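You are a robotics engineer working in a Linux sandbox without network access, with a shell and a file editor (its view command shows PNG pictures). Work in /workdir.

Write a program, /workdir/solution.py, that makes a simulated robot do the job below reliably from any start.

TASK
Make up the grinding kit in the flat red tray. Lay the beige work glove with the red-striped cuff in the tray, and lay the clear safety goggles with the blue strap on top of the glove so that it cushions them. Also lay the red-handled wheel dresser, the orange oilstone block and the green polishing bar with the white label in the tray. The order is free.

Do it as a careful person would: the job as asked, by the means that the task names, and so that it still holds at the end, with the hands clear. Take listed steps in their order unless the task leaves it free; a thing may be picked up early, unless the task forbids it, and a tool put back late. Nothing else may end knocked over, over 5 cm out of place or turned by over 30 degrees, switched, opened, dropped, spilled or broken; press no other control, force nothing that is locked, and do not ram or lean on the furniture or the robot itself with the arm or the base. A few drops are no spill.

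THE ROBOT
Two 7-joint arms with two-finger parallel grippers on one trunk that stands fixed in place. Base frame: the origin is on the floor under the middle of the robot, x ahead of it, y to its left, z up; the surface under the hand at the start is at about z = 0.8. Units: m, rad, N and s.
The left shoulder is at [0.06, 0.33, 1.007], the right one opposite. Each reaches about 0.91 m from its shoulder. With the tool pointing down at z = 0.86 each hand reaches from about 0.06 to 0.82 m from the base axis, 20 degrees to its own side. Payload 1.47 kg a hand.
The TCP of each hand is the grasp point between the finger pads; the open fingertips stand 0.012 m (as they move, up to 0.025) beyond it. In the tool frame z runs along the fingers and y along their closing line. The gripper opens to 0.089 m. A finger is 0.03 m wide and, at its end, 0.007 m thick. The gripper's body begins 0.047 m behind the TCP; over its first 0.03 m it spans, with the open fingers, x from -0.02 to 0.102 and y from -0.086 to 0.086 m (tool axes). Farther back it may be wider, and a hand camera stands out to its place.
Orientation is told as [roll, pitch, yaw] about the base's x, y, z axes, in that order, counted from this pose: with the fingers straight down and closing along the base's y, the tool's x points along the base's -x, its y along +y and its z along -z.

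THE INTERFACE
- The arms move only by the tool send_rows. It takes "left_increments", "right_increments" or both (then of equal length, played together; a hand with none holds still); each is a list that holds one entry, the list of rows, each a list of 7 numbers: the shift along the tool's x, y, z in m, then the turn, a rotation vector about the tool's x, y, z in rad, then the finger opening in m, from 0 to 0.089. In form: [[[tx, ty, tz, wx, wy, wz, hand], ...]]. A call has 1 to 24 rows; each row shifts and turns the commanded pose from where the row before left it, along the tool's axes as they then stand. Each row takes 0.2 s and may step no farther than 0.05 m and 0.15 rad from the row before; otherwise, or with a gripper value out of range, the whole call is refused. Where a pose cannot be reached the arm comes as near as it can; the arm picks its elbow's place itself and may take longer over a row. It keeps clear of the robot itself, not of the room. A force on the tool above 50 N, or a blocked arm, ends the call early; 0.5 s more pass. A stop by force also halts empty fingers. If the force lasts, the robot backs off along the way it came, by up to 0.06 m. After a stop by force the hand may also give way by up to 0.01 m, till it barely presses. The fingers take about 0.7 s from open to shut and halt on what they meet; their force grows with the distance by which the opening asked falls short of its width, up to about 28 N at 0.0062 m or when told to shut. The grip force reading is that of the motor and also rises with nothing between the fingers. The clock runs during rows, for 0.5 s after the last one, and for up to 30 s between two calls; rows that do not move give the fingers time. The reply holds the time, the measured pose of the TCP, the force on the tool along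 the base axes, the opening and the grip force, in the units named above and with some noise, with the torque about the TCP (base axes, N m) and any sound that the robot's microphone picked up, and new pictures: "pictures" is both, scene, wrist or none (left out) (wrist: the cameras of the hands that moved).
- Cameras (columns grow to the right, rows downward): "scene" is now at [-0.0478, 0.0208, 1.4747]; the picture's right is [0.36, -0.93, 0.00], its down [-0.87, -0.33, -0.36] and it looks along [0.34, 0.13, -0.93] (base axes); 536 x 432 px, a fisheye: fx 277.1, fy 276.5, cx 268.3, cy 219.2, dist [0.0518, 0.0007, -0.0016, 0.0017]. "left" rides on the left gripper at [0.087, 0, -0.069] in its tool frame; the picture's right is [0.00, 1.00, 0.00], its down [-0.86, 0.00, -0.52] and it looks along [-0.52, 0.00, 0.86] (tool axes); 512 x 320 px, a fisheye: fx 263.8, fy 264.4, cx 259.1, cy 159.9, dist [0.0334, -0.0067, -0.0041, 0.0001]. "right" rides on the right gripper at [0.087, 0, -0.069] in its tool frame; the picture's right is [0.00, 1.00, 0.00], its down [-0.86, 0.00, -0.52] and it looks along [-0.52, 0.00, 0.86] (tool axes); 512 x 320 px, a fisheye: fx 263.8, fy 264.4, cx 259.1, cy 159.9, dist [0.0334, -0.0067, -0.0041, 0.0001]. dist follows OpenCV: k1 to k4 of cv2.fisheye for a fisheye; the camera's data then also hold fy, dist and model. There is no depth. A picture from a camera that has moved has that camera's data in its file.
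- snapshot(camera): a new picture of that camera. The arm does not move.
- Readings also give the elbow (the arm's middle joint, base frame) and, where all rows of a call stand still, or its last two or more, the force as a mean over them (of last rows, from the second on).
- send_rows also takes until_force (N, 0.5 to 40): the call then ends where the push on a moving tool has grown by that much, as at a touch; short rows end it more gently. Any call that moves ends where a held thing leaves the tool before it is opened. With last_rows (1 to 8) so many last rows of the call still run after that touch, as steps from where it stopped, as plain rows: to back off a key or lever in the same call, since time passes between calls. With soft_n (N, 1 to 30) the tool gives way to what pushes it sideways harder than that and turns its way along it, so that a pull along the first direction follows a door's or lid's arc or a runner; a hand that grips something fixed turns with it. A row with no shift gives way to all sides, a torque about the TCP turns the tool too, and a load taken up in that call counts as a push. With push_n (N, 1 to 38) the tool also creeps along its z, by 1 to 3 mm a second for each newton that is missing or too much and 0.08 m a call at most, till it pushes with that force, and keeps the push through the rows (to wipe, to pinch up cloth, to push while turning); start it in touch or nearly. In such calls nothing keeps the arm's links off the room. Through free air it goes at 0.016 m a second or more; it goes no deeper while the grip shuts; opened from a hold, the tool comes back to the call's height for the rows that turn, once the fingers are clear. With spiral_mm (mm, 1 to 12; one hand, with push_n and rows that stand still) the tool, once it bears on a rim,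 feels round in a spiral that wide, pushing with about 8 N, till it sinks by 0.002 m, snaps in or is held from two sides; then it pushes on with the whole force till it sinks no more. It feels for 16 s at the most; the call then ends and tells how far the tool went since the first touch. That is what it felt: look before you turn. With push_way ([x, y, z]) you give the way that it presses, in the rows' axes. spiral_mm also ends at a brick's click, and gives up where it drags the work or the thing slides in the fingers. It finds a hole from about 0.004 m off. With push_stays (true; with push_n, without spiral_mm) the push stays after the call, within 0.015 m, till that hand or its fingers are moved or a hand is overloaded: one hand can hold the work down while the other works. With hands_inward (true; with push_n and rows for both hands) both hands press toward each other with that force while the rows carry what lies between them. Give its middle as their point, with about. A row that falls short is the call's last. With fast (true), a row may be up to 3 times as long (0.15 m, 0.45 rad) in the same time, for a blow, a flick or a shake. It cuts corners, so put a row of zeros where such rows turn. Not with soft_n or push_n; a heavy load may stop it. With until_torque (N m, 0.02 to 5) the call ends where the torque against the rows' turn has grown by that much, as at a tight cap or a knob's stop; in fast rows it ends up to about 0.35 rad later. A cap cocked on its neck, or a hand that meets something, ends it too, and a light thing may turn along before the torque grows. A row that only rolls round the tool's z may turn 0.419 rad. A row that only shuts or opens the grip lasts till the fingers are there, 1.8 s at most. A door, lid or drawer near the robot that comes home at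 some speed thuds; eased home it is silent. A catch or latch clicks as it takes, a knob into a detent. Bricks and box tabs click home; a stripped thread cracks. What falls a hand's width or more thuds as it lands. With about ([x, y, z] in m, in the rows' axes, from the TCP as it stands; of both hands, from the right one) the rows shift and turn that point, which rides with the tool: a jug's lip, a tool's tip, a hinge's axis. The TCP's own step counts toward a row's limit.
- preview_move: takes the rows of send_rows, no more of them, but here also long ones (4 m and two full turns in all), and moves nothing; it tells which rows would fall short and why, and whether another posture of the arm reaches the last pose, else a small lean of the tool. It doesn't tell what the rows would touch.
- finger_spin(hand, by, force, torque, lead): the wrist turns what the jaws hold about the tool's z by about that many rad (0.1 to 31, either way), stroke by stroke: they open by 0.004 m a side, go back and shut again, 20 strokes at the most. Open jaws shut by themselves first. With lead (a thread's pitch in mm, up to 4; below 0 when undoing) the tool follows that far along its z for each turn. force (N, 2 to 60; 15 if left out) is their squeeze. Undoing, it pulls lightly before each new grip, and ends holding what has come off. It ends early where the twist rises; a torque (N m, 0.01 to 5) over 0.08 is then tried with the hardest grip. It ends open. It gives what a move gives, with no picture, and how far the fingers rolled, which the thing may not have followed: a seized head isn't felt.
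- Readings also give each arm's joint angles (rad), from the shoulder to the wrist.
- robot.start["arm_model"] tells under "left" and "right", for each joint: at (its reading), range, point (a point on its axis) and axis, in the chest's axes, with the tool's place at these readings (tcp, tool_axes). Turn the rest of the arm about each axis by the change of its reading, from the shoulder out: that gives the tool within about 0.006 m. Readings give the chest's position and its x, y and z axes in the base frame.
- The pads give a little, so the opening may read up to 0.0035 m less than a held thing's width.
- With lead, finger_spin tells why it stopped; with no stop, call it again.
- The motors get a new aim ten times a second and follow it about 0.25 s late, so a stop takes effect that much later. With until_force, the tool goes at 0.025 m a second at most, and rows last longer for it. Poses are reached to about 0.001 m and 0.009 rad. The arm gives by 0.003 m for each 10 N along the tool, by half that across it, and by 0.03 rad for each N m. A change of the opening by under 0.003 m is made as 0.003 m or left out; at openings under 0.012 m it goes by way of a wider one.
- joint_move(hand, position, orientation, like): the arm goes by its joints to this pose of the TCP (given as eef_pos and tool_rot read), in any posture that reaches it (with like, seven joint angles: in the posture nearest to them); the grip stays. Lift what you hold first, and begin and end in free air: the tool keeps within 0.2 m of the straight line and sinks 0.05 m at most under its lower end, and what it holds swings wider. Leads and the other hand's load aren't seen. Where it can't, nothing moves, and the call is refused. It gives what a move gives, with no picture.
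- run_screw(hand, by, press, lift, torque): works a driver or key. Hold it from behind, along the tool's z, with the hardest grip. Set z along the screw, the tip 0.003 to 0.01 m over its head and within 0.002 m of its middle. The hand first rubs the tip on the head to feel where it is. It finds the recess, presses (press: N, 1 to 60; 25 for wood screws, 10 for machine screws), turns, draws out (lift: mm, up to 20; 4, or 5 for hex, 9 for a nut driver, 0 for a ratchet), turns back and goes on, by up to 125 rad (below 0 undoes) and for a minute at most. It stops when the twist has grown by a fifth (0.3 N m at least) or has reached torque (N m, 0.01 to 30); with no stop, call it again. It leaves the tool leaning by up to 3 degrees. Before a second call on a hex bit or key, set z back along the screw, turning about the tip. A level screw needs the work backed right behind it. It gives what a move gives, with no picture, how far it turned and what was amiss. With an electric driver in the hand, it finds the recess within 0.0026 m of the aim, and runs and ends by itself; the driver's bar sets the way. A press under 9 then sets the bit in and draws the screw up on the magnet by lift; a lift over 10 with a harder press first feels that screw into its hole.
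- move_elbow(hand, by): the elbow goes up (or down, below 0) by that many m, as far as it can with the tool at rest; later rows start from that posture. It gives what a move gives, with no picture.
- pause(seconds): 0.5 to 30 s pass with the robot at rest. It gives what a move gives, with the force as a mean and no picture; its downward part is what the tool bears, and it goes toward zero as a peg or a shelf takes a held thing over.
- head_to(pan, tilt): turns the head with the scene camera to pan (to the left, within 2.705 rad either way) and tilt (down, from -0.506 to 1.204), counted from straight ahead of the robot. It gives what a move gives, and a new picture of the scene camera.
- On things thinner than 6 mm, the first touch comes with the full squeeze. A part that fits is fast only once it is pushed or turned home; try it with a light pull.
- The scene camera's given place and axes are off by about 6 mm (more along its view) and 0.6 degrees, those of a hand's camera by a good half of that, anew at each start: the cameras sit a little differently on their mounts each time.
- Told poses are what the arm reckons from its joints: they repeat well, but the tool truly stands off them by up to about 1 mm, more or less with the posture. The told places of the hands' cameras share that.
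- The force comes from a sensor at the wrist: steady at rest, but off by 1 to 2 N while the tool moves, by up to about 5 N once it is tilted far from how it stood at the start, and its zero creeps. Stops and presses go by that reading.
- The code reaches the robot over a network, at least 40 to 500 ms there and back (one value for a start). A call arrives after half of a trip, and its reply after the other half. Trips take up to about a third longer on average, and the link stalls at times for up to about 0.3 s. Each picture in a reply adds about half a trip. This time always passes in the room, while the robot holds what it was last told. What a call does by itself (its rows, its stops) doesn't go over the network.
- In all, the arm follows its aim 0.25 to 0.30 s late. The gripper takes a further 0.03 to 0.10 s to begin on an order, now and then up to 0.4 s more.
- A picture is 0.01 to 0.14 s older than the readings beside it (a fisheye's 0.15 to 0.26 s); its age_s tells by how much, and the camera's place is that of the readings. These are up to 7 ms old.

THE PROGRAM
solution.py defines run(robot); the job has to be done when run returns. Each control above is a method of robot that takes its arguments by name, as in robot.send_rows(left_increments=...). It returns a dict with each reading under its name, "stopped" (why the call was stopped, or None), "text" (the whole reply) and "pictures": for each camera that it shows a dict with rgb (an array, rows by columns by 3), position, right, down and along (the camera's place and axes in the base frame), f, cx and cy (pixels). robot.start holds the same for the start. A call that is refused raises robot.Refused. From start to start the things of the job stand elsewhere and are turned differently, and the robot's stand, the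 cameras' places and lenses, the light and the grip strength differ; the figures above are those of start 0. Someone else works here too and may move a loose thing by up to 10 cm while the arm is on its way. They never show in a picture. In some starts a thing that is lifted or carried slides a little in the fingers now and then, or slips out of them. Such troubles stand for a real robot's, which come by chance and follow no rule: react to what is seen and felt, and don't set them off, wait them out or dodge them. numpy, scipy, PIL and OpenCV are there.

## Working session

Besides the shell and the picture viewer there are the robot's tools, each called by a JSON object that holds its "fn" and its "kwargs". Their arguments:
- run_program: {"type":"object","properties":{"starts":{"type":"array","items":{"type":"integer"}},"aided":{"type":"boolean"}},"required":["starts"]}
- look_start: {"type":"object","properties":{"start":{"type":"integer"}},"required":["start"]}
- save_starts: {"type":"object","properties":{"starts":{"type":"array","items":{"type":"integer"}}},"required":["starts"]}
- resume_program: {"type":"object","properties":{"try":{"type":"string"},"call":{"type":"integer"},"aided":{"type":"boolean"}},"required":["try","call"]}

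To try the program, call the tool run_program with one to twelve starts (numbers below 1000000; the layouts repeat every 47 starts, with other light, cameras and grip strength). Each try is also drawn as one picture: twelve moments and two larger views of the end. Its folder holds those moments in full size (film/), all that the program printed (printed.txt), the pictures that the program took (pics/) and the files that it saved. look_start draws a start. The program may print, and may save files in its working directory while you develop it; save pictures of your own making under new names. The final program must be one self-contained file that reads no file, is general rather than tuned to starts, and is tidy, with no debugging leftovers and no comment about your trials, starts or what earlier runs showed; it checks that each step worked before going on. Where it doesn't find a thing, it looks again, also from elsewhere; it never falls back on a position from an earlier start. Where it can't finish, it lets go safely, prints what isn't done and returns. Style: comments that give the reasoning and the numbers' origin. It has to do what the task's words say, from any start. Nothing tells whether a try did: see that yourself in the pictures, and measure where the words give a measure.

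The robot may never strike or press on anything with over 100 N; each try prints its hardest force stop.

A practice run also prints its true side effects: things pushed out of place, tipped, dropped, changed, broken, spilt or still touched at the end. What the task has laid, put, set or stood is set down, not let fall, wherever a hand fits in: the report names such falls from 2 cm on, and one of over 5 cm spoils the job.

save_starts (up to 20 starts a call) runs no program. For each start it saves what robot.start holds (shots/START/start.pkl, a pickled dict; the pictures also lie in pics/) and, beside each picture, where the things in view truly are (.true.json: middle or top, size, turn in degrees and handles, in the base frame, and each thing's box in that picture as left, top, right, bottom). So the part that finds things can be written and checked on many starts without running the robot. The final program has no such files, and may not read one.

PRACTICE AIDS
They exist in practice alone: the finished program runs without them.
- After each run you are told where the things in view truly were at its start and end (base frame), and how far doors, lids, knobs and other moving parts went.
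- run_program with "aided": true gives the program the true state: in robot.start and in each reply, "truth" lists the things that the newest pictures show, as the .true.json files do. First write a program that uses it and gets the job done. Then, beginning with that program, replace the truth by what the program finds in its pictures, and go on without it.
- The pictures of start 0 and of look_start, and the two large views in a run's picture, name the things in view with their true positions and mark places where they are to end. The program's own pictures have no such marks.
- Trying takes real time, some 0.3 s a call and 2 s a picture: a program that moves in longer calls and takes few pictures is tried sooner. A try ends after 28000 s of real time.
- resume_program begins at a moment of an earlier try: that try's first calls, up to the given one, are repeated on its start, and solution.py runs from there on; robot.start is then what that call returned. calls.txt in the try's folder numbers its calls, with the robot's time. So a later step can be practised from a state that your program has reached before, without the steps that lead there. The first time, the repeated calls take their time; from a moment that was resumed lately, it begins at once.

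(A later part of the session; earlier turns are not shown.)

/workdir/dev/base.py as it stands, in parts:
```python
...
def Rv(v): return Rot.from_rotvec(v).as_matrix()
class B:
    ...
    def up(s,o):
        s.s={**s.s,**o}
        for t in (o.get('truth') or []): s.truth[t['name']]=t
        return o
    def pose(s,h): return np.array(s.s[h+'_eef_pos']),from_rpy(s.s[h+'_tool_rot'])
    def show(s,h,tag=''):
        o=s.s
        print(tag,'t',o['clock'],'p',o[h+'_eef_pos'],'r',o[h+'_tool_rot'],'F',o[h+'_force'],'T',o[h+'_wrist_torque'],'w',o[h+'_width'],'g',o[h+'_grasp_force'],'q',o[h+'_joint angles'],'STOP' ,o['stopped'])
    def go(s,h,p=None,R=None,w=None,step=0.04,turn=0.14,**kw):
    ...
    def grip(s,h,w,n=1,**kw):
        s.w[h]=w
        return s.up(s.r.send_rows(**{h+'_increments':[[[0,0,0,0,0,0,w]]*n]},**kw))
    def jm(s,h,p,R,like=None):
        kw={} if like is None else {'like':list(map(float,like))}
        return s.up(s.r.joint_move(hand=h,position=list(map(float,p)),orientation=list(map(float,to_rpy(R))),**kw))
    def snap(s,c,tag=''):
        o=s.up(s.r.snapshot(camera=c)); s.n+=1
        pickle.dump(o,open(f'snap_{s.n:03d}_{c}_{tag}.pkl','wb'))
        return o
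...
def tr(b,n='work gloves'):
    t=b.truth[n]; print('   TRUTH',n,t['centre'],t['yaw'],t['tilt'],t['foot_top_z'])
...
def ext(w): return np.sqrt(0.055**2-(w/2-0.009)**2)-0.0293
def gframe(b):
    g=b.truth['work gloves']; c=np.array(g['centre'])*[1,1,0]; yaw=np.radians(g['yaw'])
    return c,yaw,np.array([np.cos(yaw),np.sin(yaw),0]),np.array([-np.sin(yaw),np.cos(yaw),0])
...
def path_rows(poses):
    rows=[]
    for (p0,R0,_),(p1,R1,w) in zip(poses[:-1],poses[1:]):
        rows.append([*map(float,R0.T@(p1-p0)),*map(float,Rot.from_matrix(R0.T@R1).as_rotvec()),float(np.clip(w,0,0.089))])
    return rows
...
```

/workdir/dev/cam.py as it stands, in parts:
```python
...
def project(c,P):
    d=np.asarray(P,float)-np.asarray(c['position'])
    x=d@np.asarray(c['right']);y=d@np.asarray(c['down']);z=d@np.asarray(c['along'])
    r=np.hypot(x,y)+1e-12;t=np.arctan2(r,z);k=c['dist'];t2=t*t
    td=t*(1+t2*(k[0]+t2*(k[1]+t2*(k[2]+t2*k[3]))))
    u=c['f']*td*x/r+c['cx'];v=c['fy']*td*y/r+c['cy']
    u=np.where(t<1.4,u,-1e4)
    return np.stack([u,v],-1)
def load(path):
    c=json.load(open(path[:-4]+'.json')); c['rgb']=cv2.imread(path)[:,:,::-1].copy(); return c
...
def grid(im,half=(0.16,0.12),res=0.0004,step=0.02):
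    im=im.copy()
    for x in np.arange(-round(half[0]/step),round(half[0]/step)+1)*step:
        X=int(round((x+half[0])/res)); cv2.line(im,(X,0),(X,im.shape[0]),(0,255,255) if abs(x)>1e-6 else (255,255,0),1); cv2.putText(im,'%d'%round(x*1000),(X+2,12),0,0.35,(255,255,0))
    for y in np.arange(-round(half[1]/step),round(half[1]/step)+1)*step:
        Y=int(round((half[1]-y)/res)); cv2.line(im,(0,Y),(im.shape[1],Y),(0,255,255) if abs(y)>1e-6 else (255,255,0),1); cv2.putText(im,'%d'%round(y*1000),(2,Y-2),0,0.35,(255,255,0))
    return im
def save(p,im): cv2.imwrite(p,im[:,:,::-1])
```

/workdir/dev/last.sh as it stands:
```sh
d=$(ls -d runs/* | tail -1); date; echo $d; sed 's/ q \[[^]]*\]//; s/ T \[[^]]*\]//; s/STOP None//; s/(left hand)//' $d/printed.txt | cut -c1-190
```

View /workdir/dev/v/a.png

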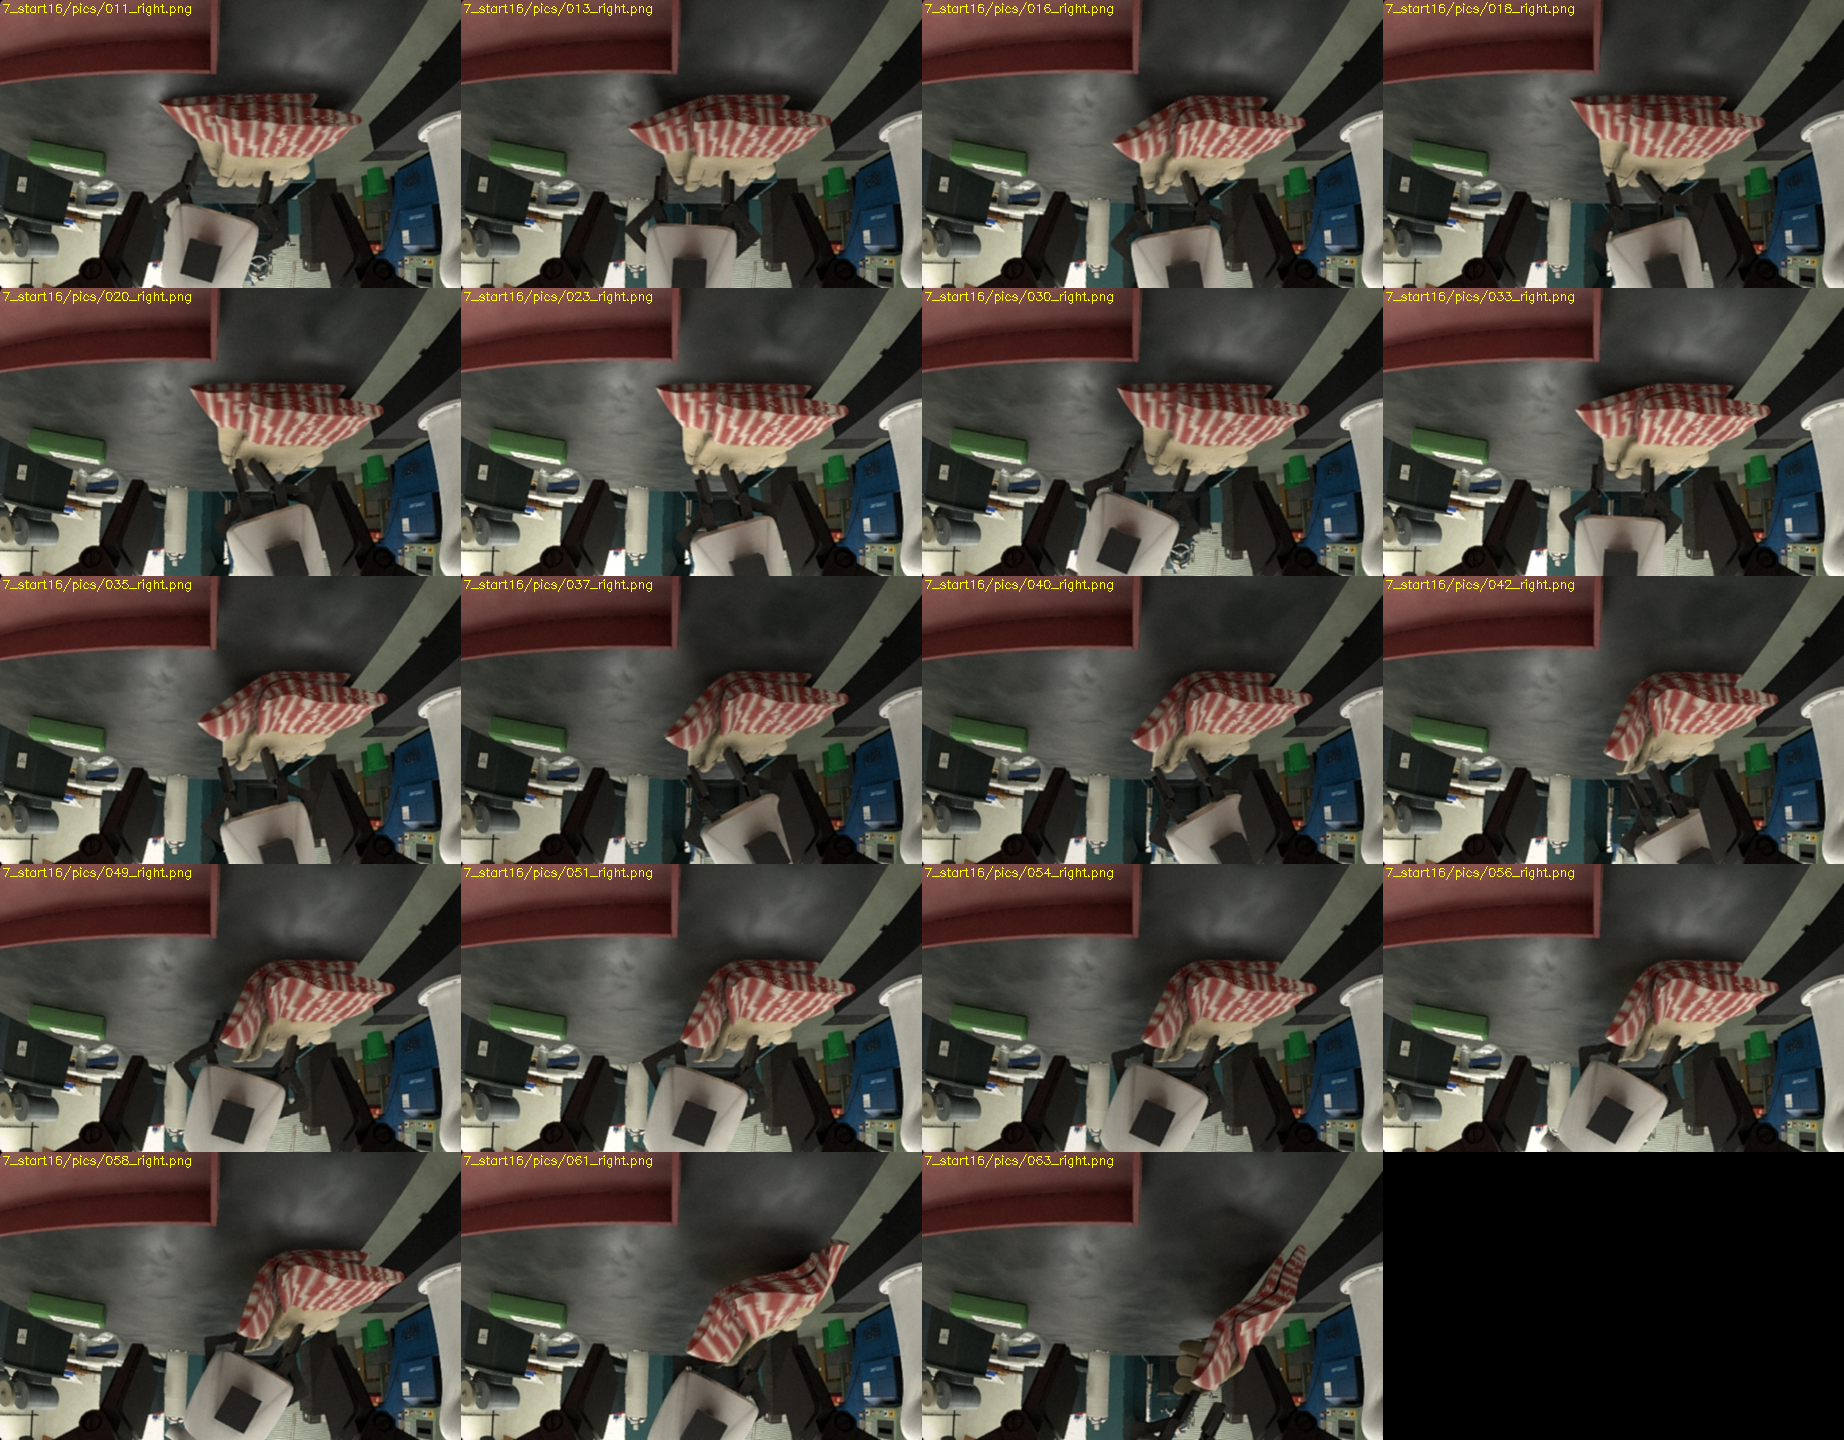

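```bash
cd /workdir/dev; cat > xsec.py <<'E'
from cam import *
def xsec(c,centre,yaw,u,half=(0.12,0.07),res=0.0004,z0=0.85):
    v=np.arange(-half[0],half[0],res);z=np.arange(half[1],-half[1],-res)
    V,Zz=np.meshgrid(v,z)
    P=np.stack([centre[0]+u*np.cos(yaw)-V*np.sin(yaw),centre[1]+u*np.sin(yaw)+V*np.cos(yaw),Zz+z0],-1)
    uv=project(c,P).astype(np.float32)
    o=cv2.remap(c['rgb'],uv[...,0],uv[...,1],cv2.INTER_CUBIC)
    o=np.clip(o*1.3,0,255).astype(np.uint8)
    return cv2.addWeighted(o,0.75,grid(o,half,res),0.25,0)
if __name__=='__main__':
    L=[('011',0.431,0.305,88),('013',0.426,0.306,88),('016',0.414,0.307,86),('035',0.407,0.307,86),('037',0.406,0.307,86),('042',0.405,0.308,86),('058',0.393,0.309,86),('061',0.384,0.311,86),('063',0.381,0.309,82)]
    ims=[xsec(load(f'../runs/007_start16/pics/{n}_right.png'),(x,y),np.radians(a),-0.13,z0=0.86) for n,x,y,a in L]
    save('v/a.png',np.vstack([np.hstack(ims[i:i+3]) for i in (0,3,6)]))
E
python3 xsec.py
```

```text
(no output)
```

View /workdir/dev/v/a.png

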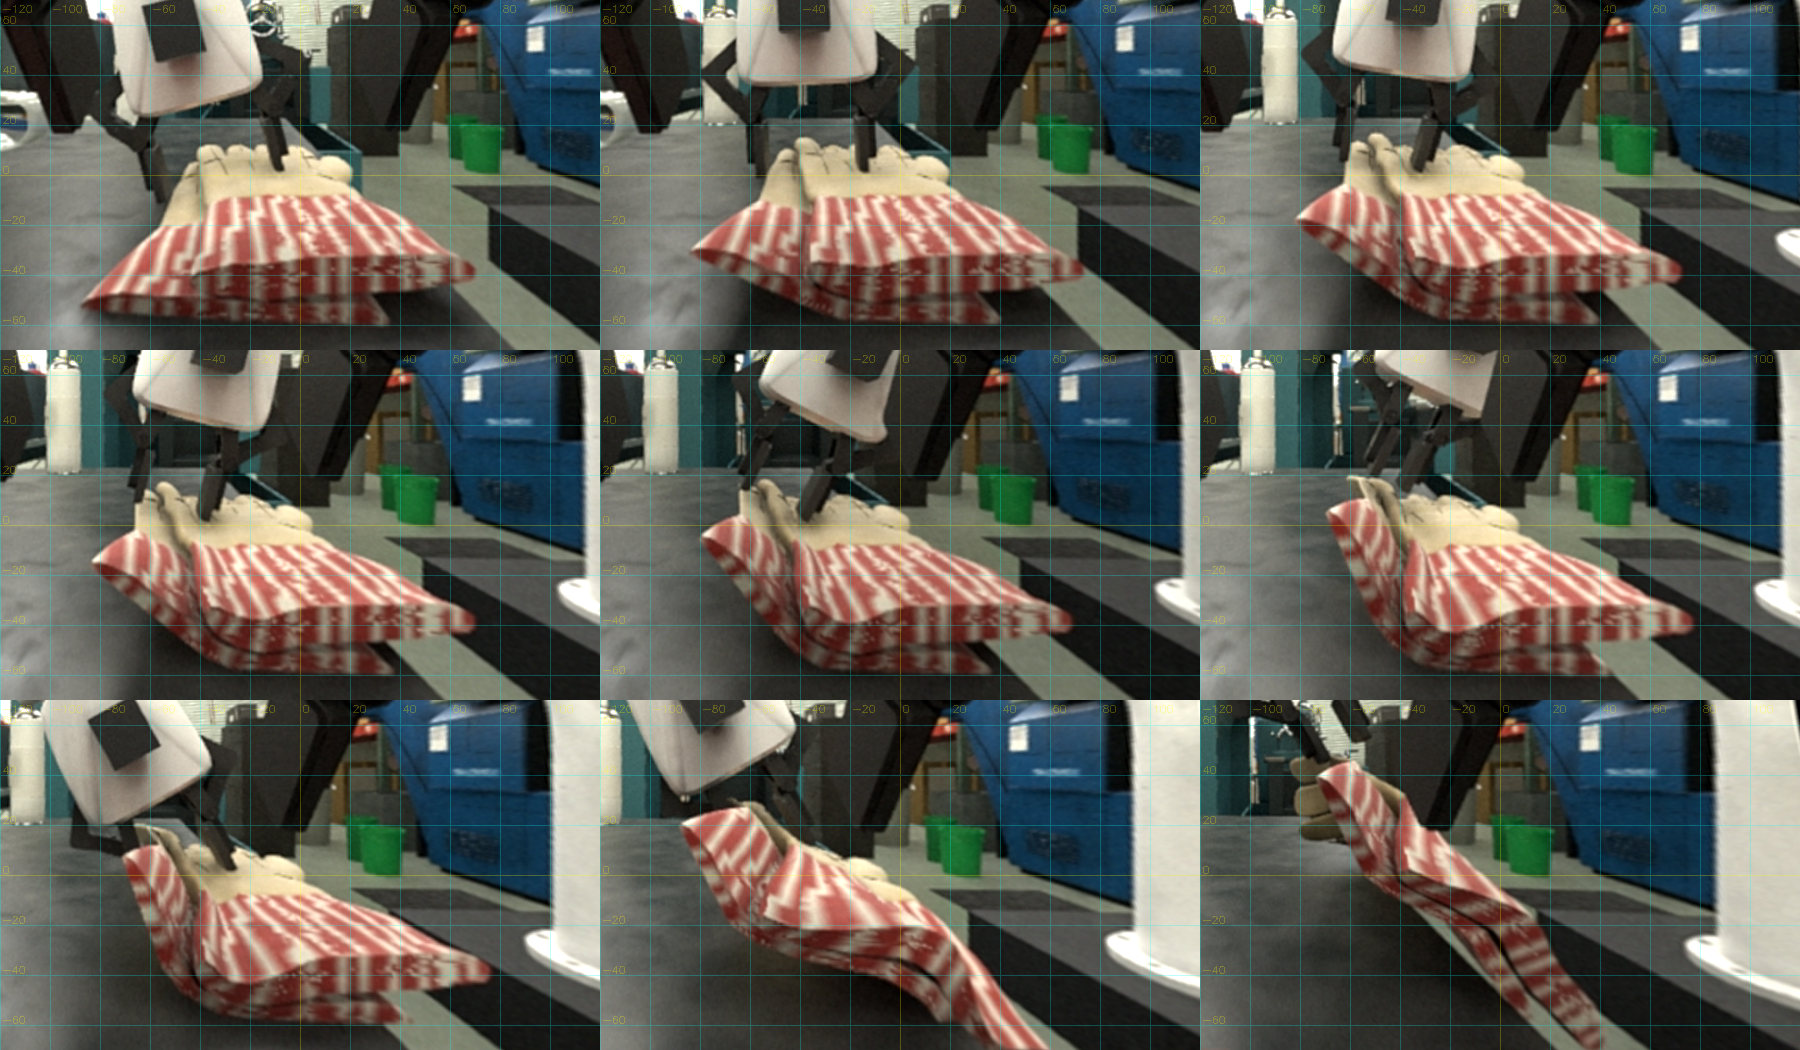

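```bash
cd /workdir; cat >> dev/base.py <<'E'
def tips_pose(I,O,xdir):
    d=O-I; w=np.linalg.norm(d); d=d/w
    z=np.cross(xdir,d); z=z if z[2]<0 else -z
    return (I+O)/2-z*ext(w),np.stack([xdir,np.cross(z,xdir),z],1),w
E
cat > dev/e7.py <<'E'
def run(robot):
    b=B(robot); h='left'
    c,yaw,ax,ay=gframe(b)
    RV=lambda ax:np.stack([ax,np.cross(-Z,ax),-Z],1)
    b.jm(h,c+Z,RV(ax),like=[0,-0.2,0,2,0,1.3,1.5]); b.show(h,'jm')
    Rr=Rv(np.cross(-Z,ax)*0.65)@RV(-ax)
    b.jm('right',c-0.22*ax+0.90*Z,Rr,like=[1,0.5,0,1.6,0,1,2.5]); b.show('right','jm')
    def flap(side,phi_end,f=8):
        c,yaw,ax,ay=gframe(b); out=side*ay; edge=0.077 if side>0 else 0.071
        c=c+0.8*Z
        O=c+(edge+0.008)*out+0.006*Z; I=O+0.02*Z-np.sqrt(0.088**2-0.02**2)*out
        p,R,w=tips_pose(I,O,ax)
        b.go(h,p+0.035*Z,R,w=w); b.grip(h,w,2)
        b.go(h,p-0.006*Z,R,step=0.004,until_force=3); b.show(h,'touch')
        poses=[tips_pose(I,O,ax)]*4+[tips_pose(I,O-s*out,ax) for s in (0.004,0.008,0.012,0.012)]
        b.up(robot.send_rows(left_increments=[path_rows(poses)],push_n=f)); b.show(h,'squeeze'); tr(b)
        O=O-0.012*out; H=O-(edge-0.027)*out+0.007*Z
        r=np.linalg.norm(O-H); p0=-np.arcsin(0.007/r)
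        n=int((phi_end-p0)/0.1)
        poses=[tips_pose(I,H+(r-0.004*k/n)*(np.cos(a)*out+np.sin(a)*Z),ax) for k,a in enumerate(np.linspace(p0,phi_end,n+1))]
        b.up(robot.send_rows(left_increments=[path_rows(poses)],push_n=f)); b.show(h,'rolled'); b.snap('right'); tr(b)
        b.w[h]=poses[-1][2]
        p,R=b.pose(h)
        b.go(h,p+0.012*(np.cos(phi_end)*out+np.sin(phi_end)*Z),R,step=0.004); b.show(h,'off')
        b.go(h,H+0.075*Z+0.005*out,RV(ax),w=0.089,step=0.01); b.show(h,'up'); b.snap('right'); b.snap(h); tr(b)
        return H,out,ax
    def flatten(H,out,ax):
        b.go(h,H+0.015*out+0.042*Z,RV(ax),w=0.089,step=0.01)
        b.go(h,H+0.07*out+0.035*Z,RV(ax),step=0.01); b.show(h,'flat'); b.snap('right'); tr(b)
        b.go(h,H+0.07*out+0.07*Z,RV(ax))
    for side,phi in ((-1,0.6),(1,0.9),(-1,1.35)):
        print('=====',side,phi)
        H,out,ax=flap(side,phi)
        if phi<1.3: flatten(H,out,ax)
    R=RV(ax)
    b.go(h,H+0.042*Z+0.005*out,R,step=0.006,until_force=4); b.show(h,'straddle')
    b.grip(h,0.0); b.show(h,'grip'); b.snap('right'); tr(b)
    p,R=b.pose(h)
    for dz,do in ((0.05,-0.02),(0.10,-0.06),(0.13,-0.06)):
        b.go(h,p+dz*Z+do*out,R,step=0.01); b.show(h,'lift'); b.snap('right'); tr(b)
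    b.up(robot.pause(seconds=1)); b.show(h,'pause'); b.snap(h); b.snap('scene')
    for dz,do in ((0.085,-0.06),(0.06,-0.025),(0.03,-0.005),(0.002,0.0)):
        b.go(h,p+dz*Z+do*out,R,step=0.008); b.show(h,'lower'); b.snap('right'); tr(b)
    b.grip(h,0.089,2); b.show(h,'open'); tr(b)
    flatten(H,out,ax); b.snap(h); tr(b)
E
cat dev/base.py dev/e7.py > solution.py
```

```text
(no output)
```

{"fn": "run_program", "kwargs": {"starts": [10], "aided": true}}

```text
start 10: the program ran to its end; ended at 105 s after 66 calls; force stops 0; side effects: none; picture: runs/008_start10/film.png
truly, at the start (base frame, m): work gloves middle [0.539, 0.402, 0.813], turned 94.0 degrees; tray top [0.612, -0.069, 0.802], turned 176.0 degrees; safety goggles middle [0.818, 0.453, 0.837], turned -119.0 degrees; wheel dresser middle [0.604, -0.298, 0.812], turned 170.0 degrees; oilstone middle [0.81, -0.323, 0.81], turned 170.0 degrees; polishing bar middle [0.715, 0.236, 0.815], turned -110.0 degrees; red tray middle [0.612, -0.069, 0.812], turned 176.0 degrees
truly, at the end (base frame, m): work gloves middle [0.548, 0.404, 0.813], turned 92.0 degrees; tray top [0.612, -0.069, 0.802], turned 176.0 degrees; safety goggles middle [0.818, 0.453, 0.837], turned -119.0 degrees; wheel dresser middle [0.604, -0.298, 0.812], turned 170.0 degrees; polishing bar middle [0.715, 0.236, 0.815], turned -110.0 degrees; red tray middle [0.612, -0.069, 0.812], turned 176.0 degrees; spindle oil aerosol can middle [0.685, 0.77, 0.92], turned 60.0 degrees
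0 0 [0.784, 0.869]
lift t 80.6 p [0.5555, 0.4015, 0.9048] r [-0.002, 0.009, -1.557] F [-0.2, 0.1, -1.2] T [0.04, 0.03, -0.01] w 0.0296 g 26.3 q [0.017, 0.171, -0.164, 2.021, 0.023, 0.953, 1.426] STOP None
   TRUTH work gloves [0.529, 0.401, 0.854] 91.0 42 [0.799, 0.91]
lift t 83.3 p [0.516, 0.4017, 0.9575] r [0.003, 0.002, -1.557] F [0.3, -0.1, -1.2] T [0.0, 0.04, 0.01] w 0.0291 g 26.5 q [0.016, -0.019, -0.169, 2.093, -0.005, 1.065, 1.431] STOP None
   TRUTH work gloves [0.513, 0.403, 0.88] 91.0 73 [0.798, 0.962]
lift t 85.1 p [0.5156, 0.4014, 0.9878] r [-0.002, 0.009, -1.557] F [0.1, -0.1, -1.6] T [0.02, 0.03, 0.0] w 0.0291 g 25.6 q [0.017, -0.04, -0.166, 2.026, -0.017, 1.155, 1.443] STOP None
   TRUTH work gloves [0.515, 0.403, 0.91] 91.0 77 [0.828, 0.992]
pause t 87.4 p [0.5155, 0.4014, 0.9873] r [-0.002, 0.009, -1.557] F [0.0, 0.0, -1.7] T [0.01, 0.01, 0.0] w 0.0291 g 25.2 q [0.017, -0.04, -0.166, 2.028, -0.017, 1.155, 1.443] STOP None
lower t 90.3 p [0.5164, 0.4014, 0.9416] r [-0.002, 0.011, -1.557] F [0.4, -0.2, -0.2] T [0.08, 0.03, 0.0] w 0.0291 g 25.2 q [0.014, 0.002, -0.166, 2.115, -0.012, 1.026, 1.44] STOP None
   TRUTH work gloves [0.504, 0.402, 0.873] 91.0 39 [0.8, 0.947]
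lower t 92.8 p [0.5511, 0.4019, 0.9187] r [0.0, 0.004, -1.557] F [0.2, -0.1, -0.1] T [0.06, -0.01, -0.01] w 0.0291 g 25.8 q [0.012, 0.14, -0.162, 2.019, 0.023, 0.986, 1.422] STOP None
   TRUTH work gloves [0.531, 0.402, 0.862] 91.0 11 [0.8, 0.923]
lower t 95.1 p [0.5703, 0.402, 0.8861] r [-0.004, 0.005, -1.559] F [-0.3, 0.1, -0.6] T [0.04, 0.04, 0.0] w 0.0289 g 25.9 q [0.01, 0.244, -0.157, 1.981, 0.04, 0.925, 1.417] STOP None
   TRUTH work gloves [0.538, 0.402, 0.846] 91.0 23 [0.8, 0.891]
lower t 97.2 p [0.5776, 0.4034, 0.8655] r [-0.004, 0.005, -1.557] F [-3.4, -0.2, 9.9] T [-0.33, 0.24, -0.1] w 0.0289 g 25.5 q [0.005, 0.297, -0.155, 1.972, 0.052, 0.88, 1.408] STOP None
   TRUTH work gloves [0.543, 0.403, 0.83] 91.0 6 [0.789, 0.87]
open t 99.6 p [0.5776, 0.4034, 0.8655] r [-0.005, 0.005, -1.559] F [-0.1, -0.1, -0.1] T [0.02, -0.01, 0.01] w 0.0889 g 0.0 q [0.007, 0.297, -0.155, 1.97, 0.052, 0.883, 1.408] STOP None
   TRUTH work gloves [0.547, 0.404, 0.827] 91.0 1 [0.783, 0.87]
flat t 102.9 p [0.641, 0.4032, 0.8487] r [0.0, -0.002, -1.553] F [0.4, 0.0, -0.1] T [0.0, 0.06, 0.0] w 0.0889 g 0.1 q [-0.007, 0.511, -0.14, 1.702, 0.087, 0.934, 1.407] STOP None
   TRUTH work gloves [0.548, 0.404, 0.813] 92.0 0 [0.8, 0.826]
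   TRUTH work gloves [0.548, 0.404, 0.813] 92.0 0 [0.8, 0.826]
```

```bash
cd /workdir; sh dev/last.sh; d=$(ls -d runs/* | tail -1); python3 - $(ls $d/pics/*right.png | tail -n +2) <<'E'
import sys,cv2,numpy as np
ims=[]
for f in sys.argv[1:]:
    i=cv2.imread(f)[::-1,::-1][20:280,96:416].copy(); cv2.putText(i,f[-13:],(2,12),0,0.4,(0,255,255),1); ims.append(i)
while len(ims)%5: ims.append(ims[0]*0)
cv2.imwrite('dev/v/a.png',np.vstack([np.hstack(ims[i:i+5]) for i in range(0,len(ims),5)]))
E
```

```text
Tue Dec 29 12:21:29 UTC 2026
runs/008_start10
jm t 5.7 p [0.5393, 0.4022, 0.9999] r [0.0, 0.002, -1.499] F [-0.1, 0.1, 0.1] w 0.0889 g 0.1 
jm t 11.6 p [0.554, 0.1824, 0.9006] r [0.0, -0.649, 1.644] F [0.0, 0.0, 0.0] w 0.0889 g 0.0 
===== -1 0.6
touch t 17.8 p [0.5776, 0.4043, 0.8274] r [-0.232, -0.004, -1.501] F [-0.3, 0.3, 0.9] w 0.0889 g 0.7 STOP stopped in row 11 : the force on the tool changed by as much as was asked; the comma
squeeze t 20.0 p [0.575, 0.4045, 0.8309] r [-0.262, 0.0, -1.501] F [1.8, 0.7, 6.5] w 0.0785 g 9.7 
   TRUTH work gloves [0.536, 0.402, 0.813] 94.0 0 [0.8, 0.827]
rolled t 22.2 p [0.5641, 0.4036, 0.8515] r [0.169, 0.0, -1.501] F [2.8, 0.5, 12.6] w 0.0655 g 7.1 
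   TRUTH work gloves [0.532, 0.402, 0.823] 93.0 0 [0.788, 0.859]
off t 24.8 p [0.5688, 0.4039, 0.8516] r [0.145, 0.002, -1.501] F [-0.3, -0.2, 0.9] w 0.0629 g 0.7 STOP stopped in row 3 : the held thing left the tool; the commanded pose is now the measured
up t 26.7 p [0.5668, 0.4048, 0.8885] r [0.004, 0.0, -1.501] F [-0.1, 0.1, -0.4] w 0.0889 g 0.0 
   TRUTH work gloves [0.535, 0.403, 0.813] 93.0 0 [0.8, 0.826]
flat t 31.2 p [0.6325, 0.4084, 0.8472] r [-0.002, -0.002, -1.501] F [-0.1, -0.1, 0.1] w 0.0889 g 0.1 
   TRUTH work gloves [0.535, 0.403, 0.813] 93.0 0 [0.8, 0.826]
===== 1 0.9
touch t 40.4 p [0.4895, 0.4004, 0.8274] r [0.231, 0.001, -1.522] F [-0.8, 0.0, 0.2] w 0.0889 g 0.4 STOP stopped in row 11 : the force on the tool changed by as much as was asked; the command
squeeze t 43.2 p [0.4957, 0.401, 0.8302] r [0.278, -0.002, -1.515] F [-4.6, -0.1, 8.5] w 0.0788 g 10.9 
   TRUTH work gloves [0.541, 0.403, 0.813] 93.0 0 [0.8, 0.826]
rolled t 46.5 p [0.5224, 0.4025, 0.8575] r [-0.41, 0.0, -1.512] F [-2.8, -0.3, 16.2] w 0.0603 g 9.2 
   TRUTH work gloves [0.556, 0.403, 0.822] 92.0 0 [0.778, 0.865]
off t 48.6 p [0.5121, 0.4011, 0.8589] r [-0.422, -0.002, -1.518] F [-0.7, 0.4, 1.4] w 0.0577 g 0.0 STOP stopped in row 4 : the held thing left the tool; the commanded pose is now the measure
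up t 50.5 p [0.507, 0.4019, 0.888] r [0.0, 0.0, -1.518] F [0.0, -0.1, -0.2] w 0.0884 g 0.1 
   TRUTH work gloves [0.548, 0.402, 0.813] 91.0 0 [0.8, 0.826]
flat t 55.1 p [0.4424, 0.398, 0.8477] r [0.0, 0.0, -1.517] F [0.0, 0.2, -0.2] w 0.0884 g 0.2 
   TRUTH work gloves [0.548, 0.402, 0.813] 91.0 0 [0.8, 0.826]
===== -1 1.35
touch t 62.6 p [0.5872, 0.4035, 0.8275] r [-0.23, 0.0, -1.553] F [0.4, 0.2, 1.1] w 0.0889 g 0.3 STOP stopped in row 11 : the force on the tool changed by as much as was asked; the commanded 
squeeze t 64.8 p [0.5839, 0.4029, 0.8312] r [-0.26, -0.003, -1.552] F [2.6, -0.2, 6.9] w 0.0785 g 9.7 
   TRUTH work gloves [0.543, 0.402, 0.813] 91.0 0 [0.8, 0.826]
rolled t 68.8 p [0.5527, 0.4036, 0.8608] r [0.608, -0.002, -1.553] F [0.6, 0.1, 1.3] w 0.0452 g 0.1 STOP stopped in row 15 : the held thing left the tool; the commanded pose is now the measu
   TRUTH work gloves [0.53, 0.403, 0.826] 90.0 0 [0.783, 0.869]
off t 70.9 p [0.5543, 0.4026, 0.8704] r [0.606, -0.002, -1.553] F [0.0, 0.0, -1.0] w 0.0452 g 0.0 
up t 72.9 p [0.5772, 0.4035, 0.8885] r [-0.002, -0.004, -1.553] F [0.0, 0.3, -0.2] w 0.0889 g 0.0 
   TRUTH work gloves [0.53, 0.403, 0.826] 90.0 0 [0.783, 0.869]
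straddle t 76.0 p [0.5757, 0.4021, 0.8548] r [0.0, 0.009, -1.554] F [-0.1, 0.0, 0.0] w 0.0889 g 0.1 
grip t 78.1 p [0.5759, 0.4026, 0.8574] r [-0.002, 0.007, -1.557] F [-1.6, -0.1, 3.6] w 0.0372 g 26.2 
   TRUTH work gloves [0.533, 0.403, 0.826] 90.0 0 [0.784, 0.869]
lift t 80.6 p [0.5555, 0.4015, 0.9048] r [-0.002, 0.009, -1.557] F [-0.2, 0.1, -1.2] w 0.0296 g 26.3 
   TRUTH work gloves [0.529, 0.401, 0.854] 91.0 42 [0.799, 0.91]
lift t 83.3 p [0.516, 0.4017, 0.9575] r [0.003, 0.002, -1.557] F [0.3, -0.1, -1.2] w 0.0291 g 26.5 
   TRUTH work gloves [0.513, 0.403, 0.88] 91.0 73 [0.798, 0.962]
lift t 85.1 p [0.5156, 0.4014, 0.9878] r [-0.002, 0.009, -1.557] F [0.1, -0.1, -1.6] w 0.0291 g 25.6 
   TRUTH work gloves [0.515, 0.403, 0.91] 91.0 77 [0.828, 0.992]
pause t 87.4 p [0.5155, 0.4014, 0.9873] r [-0.002, 0.009, -1.557] F [0.0, 0.0, -1.7] w 0.0291 g 25.2 
lower t 90.3 p [0.5164, 0.4014, 0.9416] r [-0.002, 0.011, -1.557] F [0.4, -0.2, -0.2] w 0.0291 g 25.2 
   TRUTH work gloves [0.504, 0.402, 0.873] 91.0 39 [0.8, 0.947]
lower t 92.8 p [0.5511, 0.4019, 0.9187] r [0.0, 0.004, -1.557] F [0.2, -0.1, -0.1] w 0.0291 g 25.8 
   TRUTH work gloves [0.531, 0.402, 0.862] 91.0 11 [0.8, 0.923]
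lower t 95.1 p [0.5703, 0.402, 0.8861] r [-0.004, 0.005, -1.559] F [-0.3, 0.1, -0.6] w 0.0289 g 25.9 
   TRUTH work gloves [0.538, 0.402, 0.846] 91.0 23 [0.8, 0.891]
lower t 97.2 p [0.5776, 0.4034, 0.8655] r [-0.004, 0.005, -1.557] F [-3.4, -0.2, 9.9] w 0.0289 g 25.5 
   TRUTH work gloves [0.543, 0.403, 0.83] 91.0 6 [0.789, 0.87]
open t 99.6 p [0.5776, 0.4034, 0.8655] r [-0.005, 0.005, -1.559] F [-0.1, -0.1, -0.1] w 0.0889 g 0.0 
   TRUTH work gloves [0.547, 0.404, 0.827] 91.0 1 [0.783, 0.87]
flat t 102.9 p [0.641, 0.4032, 0.8487] r [0.0, -0.002, -1.553] F [0.4, 0.0, -0.1] w 0.0889 g 0.1 
   TRUTH work gloves [0.548, 0.404, 0.813] 92.0 0 [0.8, 0.826]
   TRUTH work gloves [0.548, 0.404, 0.813] 92.0 0 [0.8, 0.826]
```

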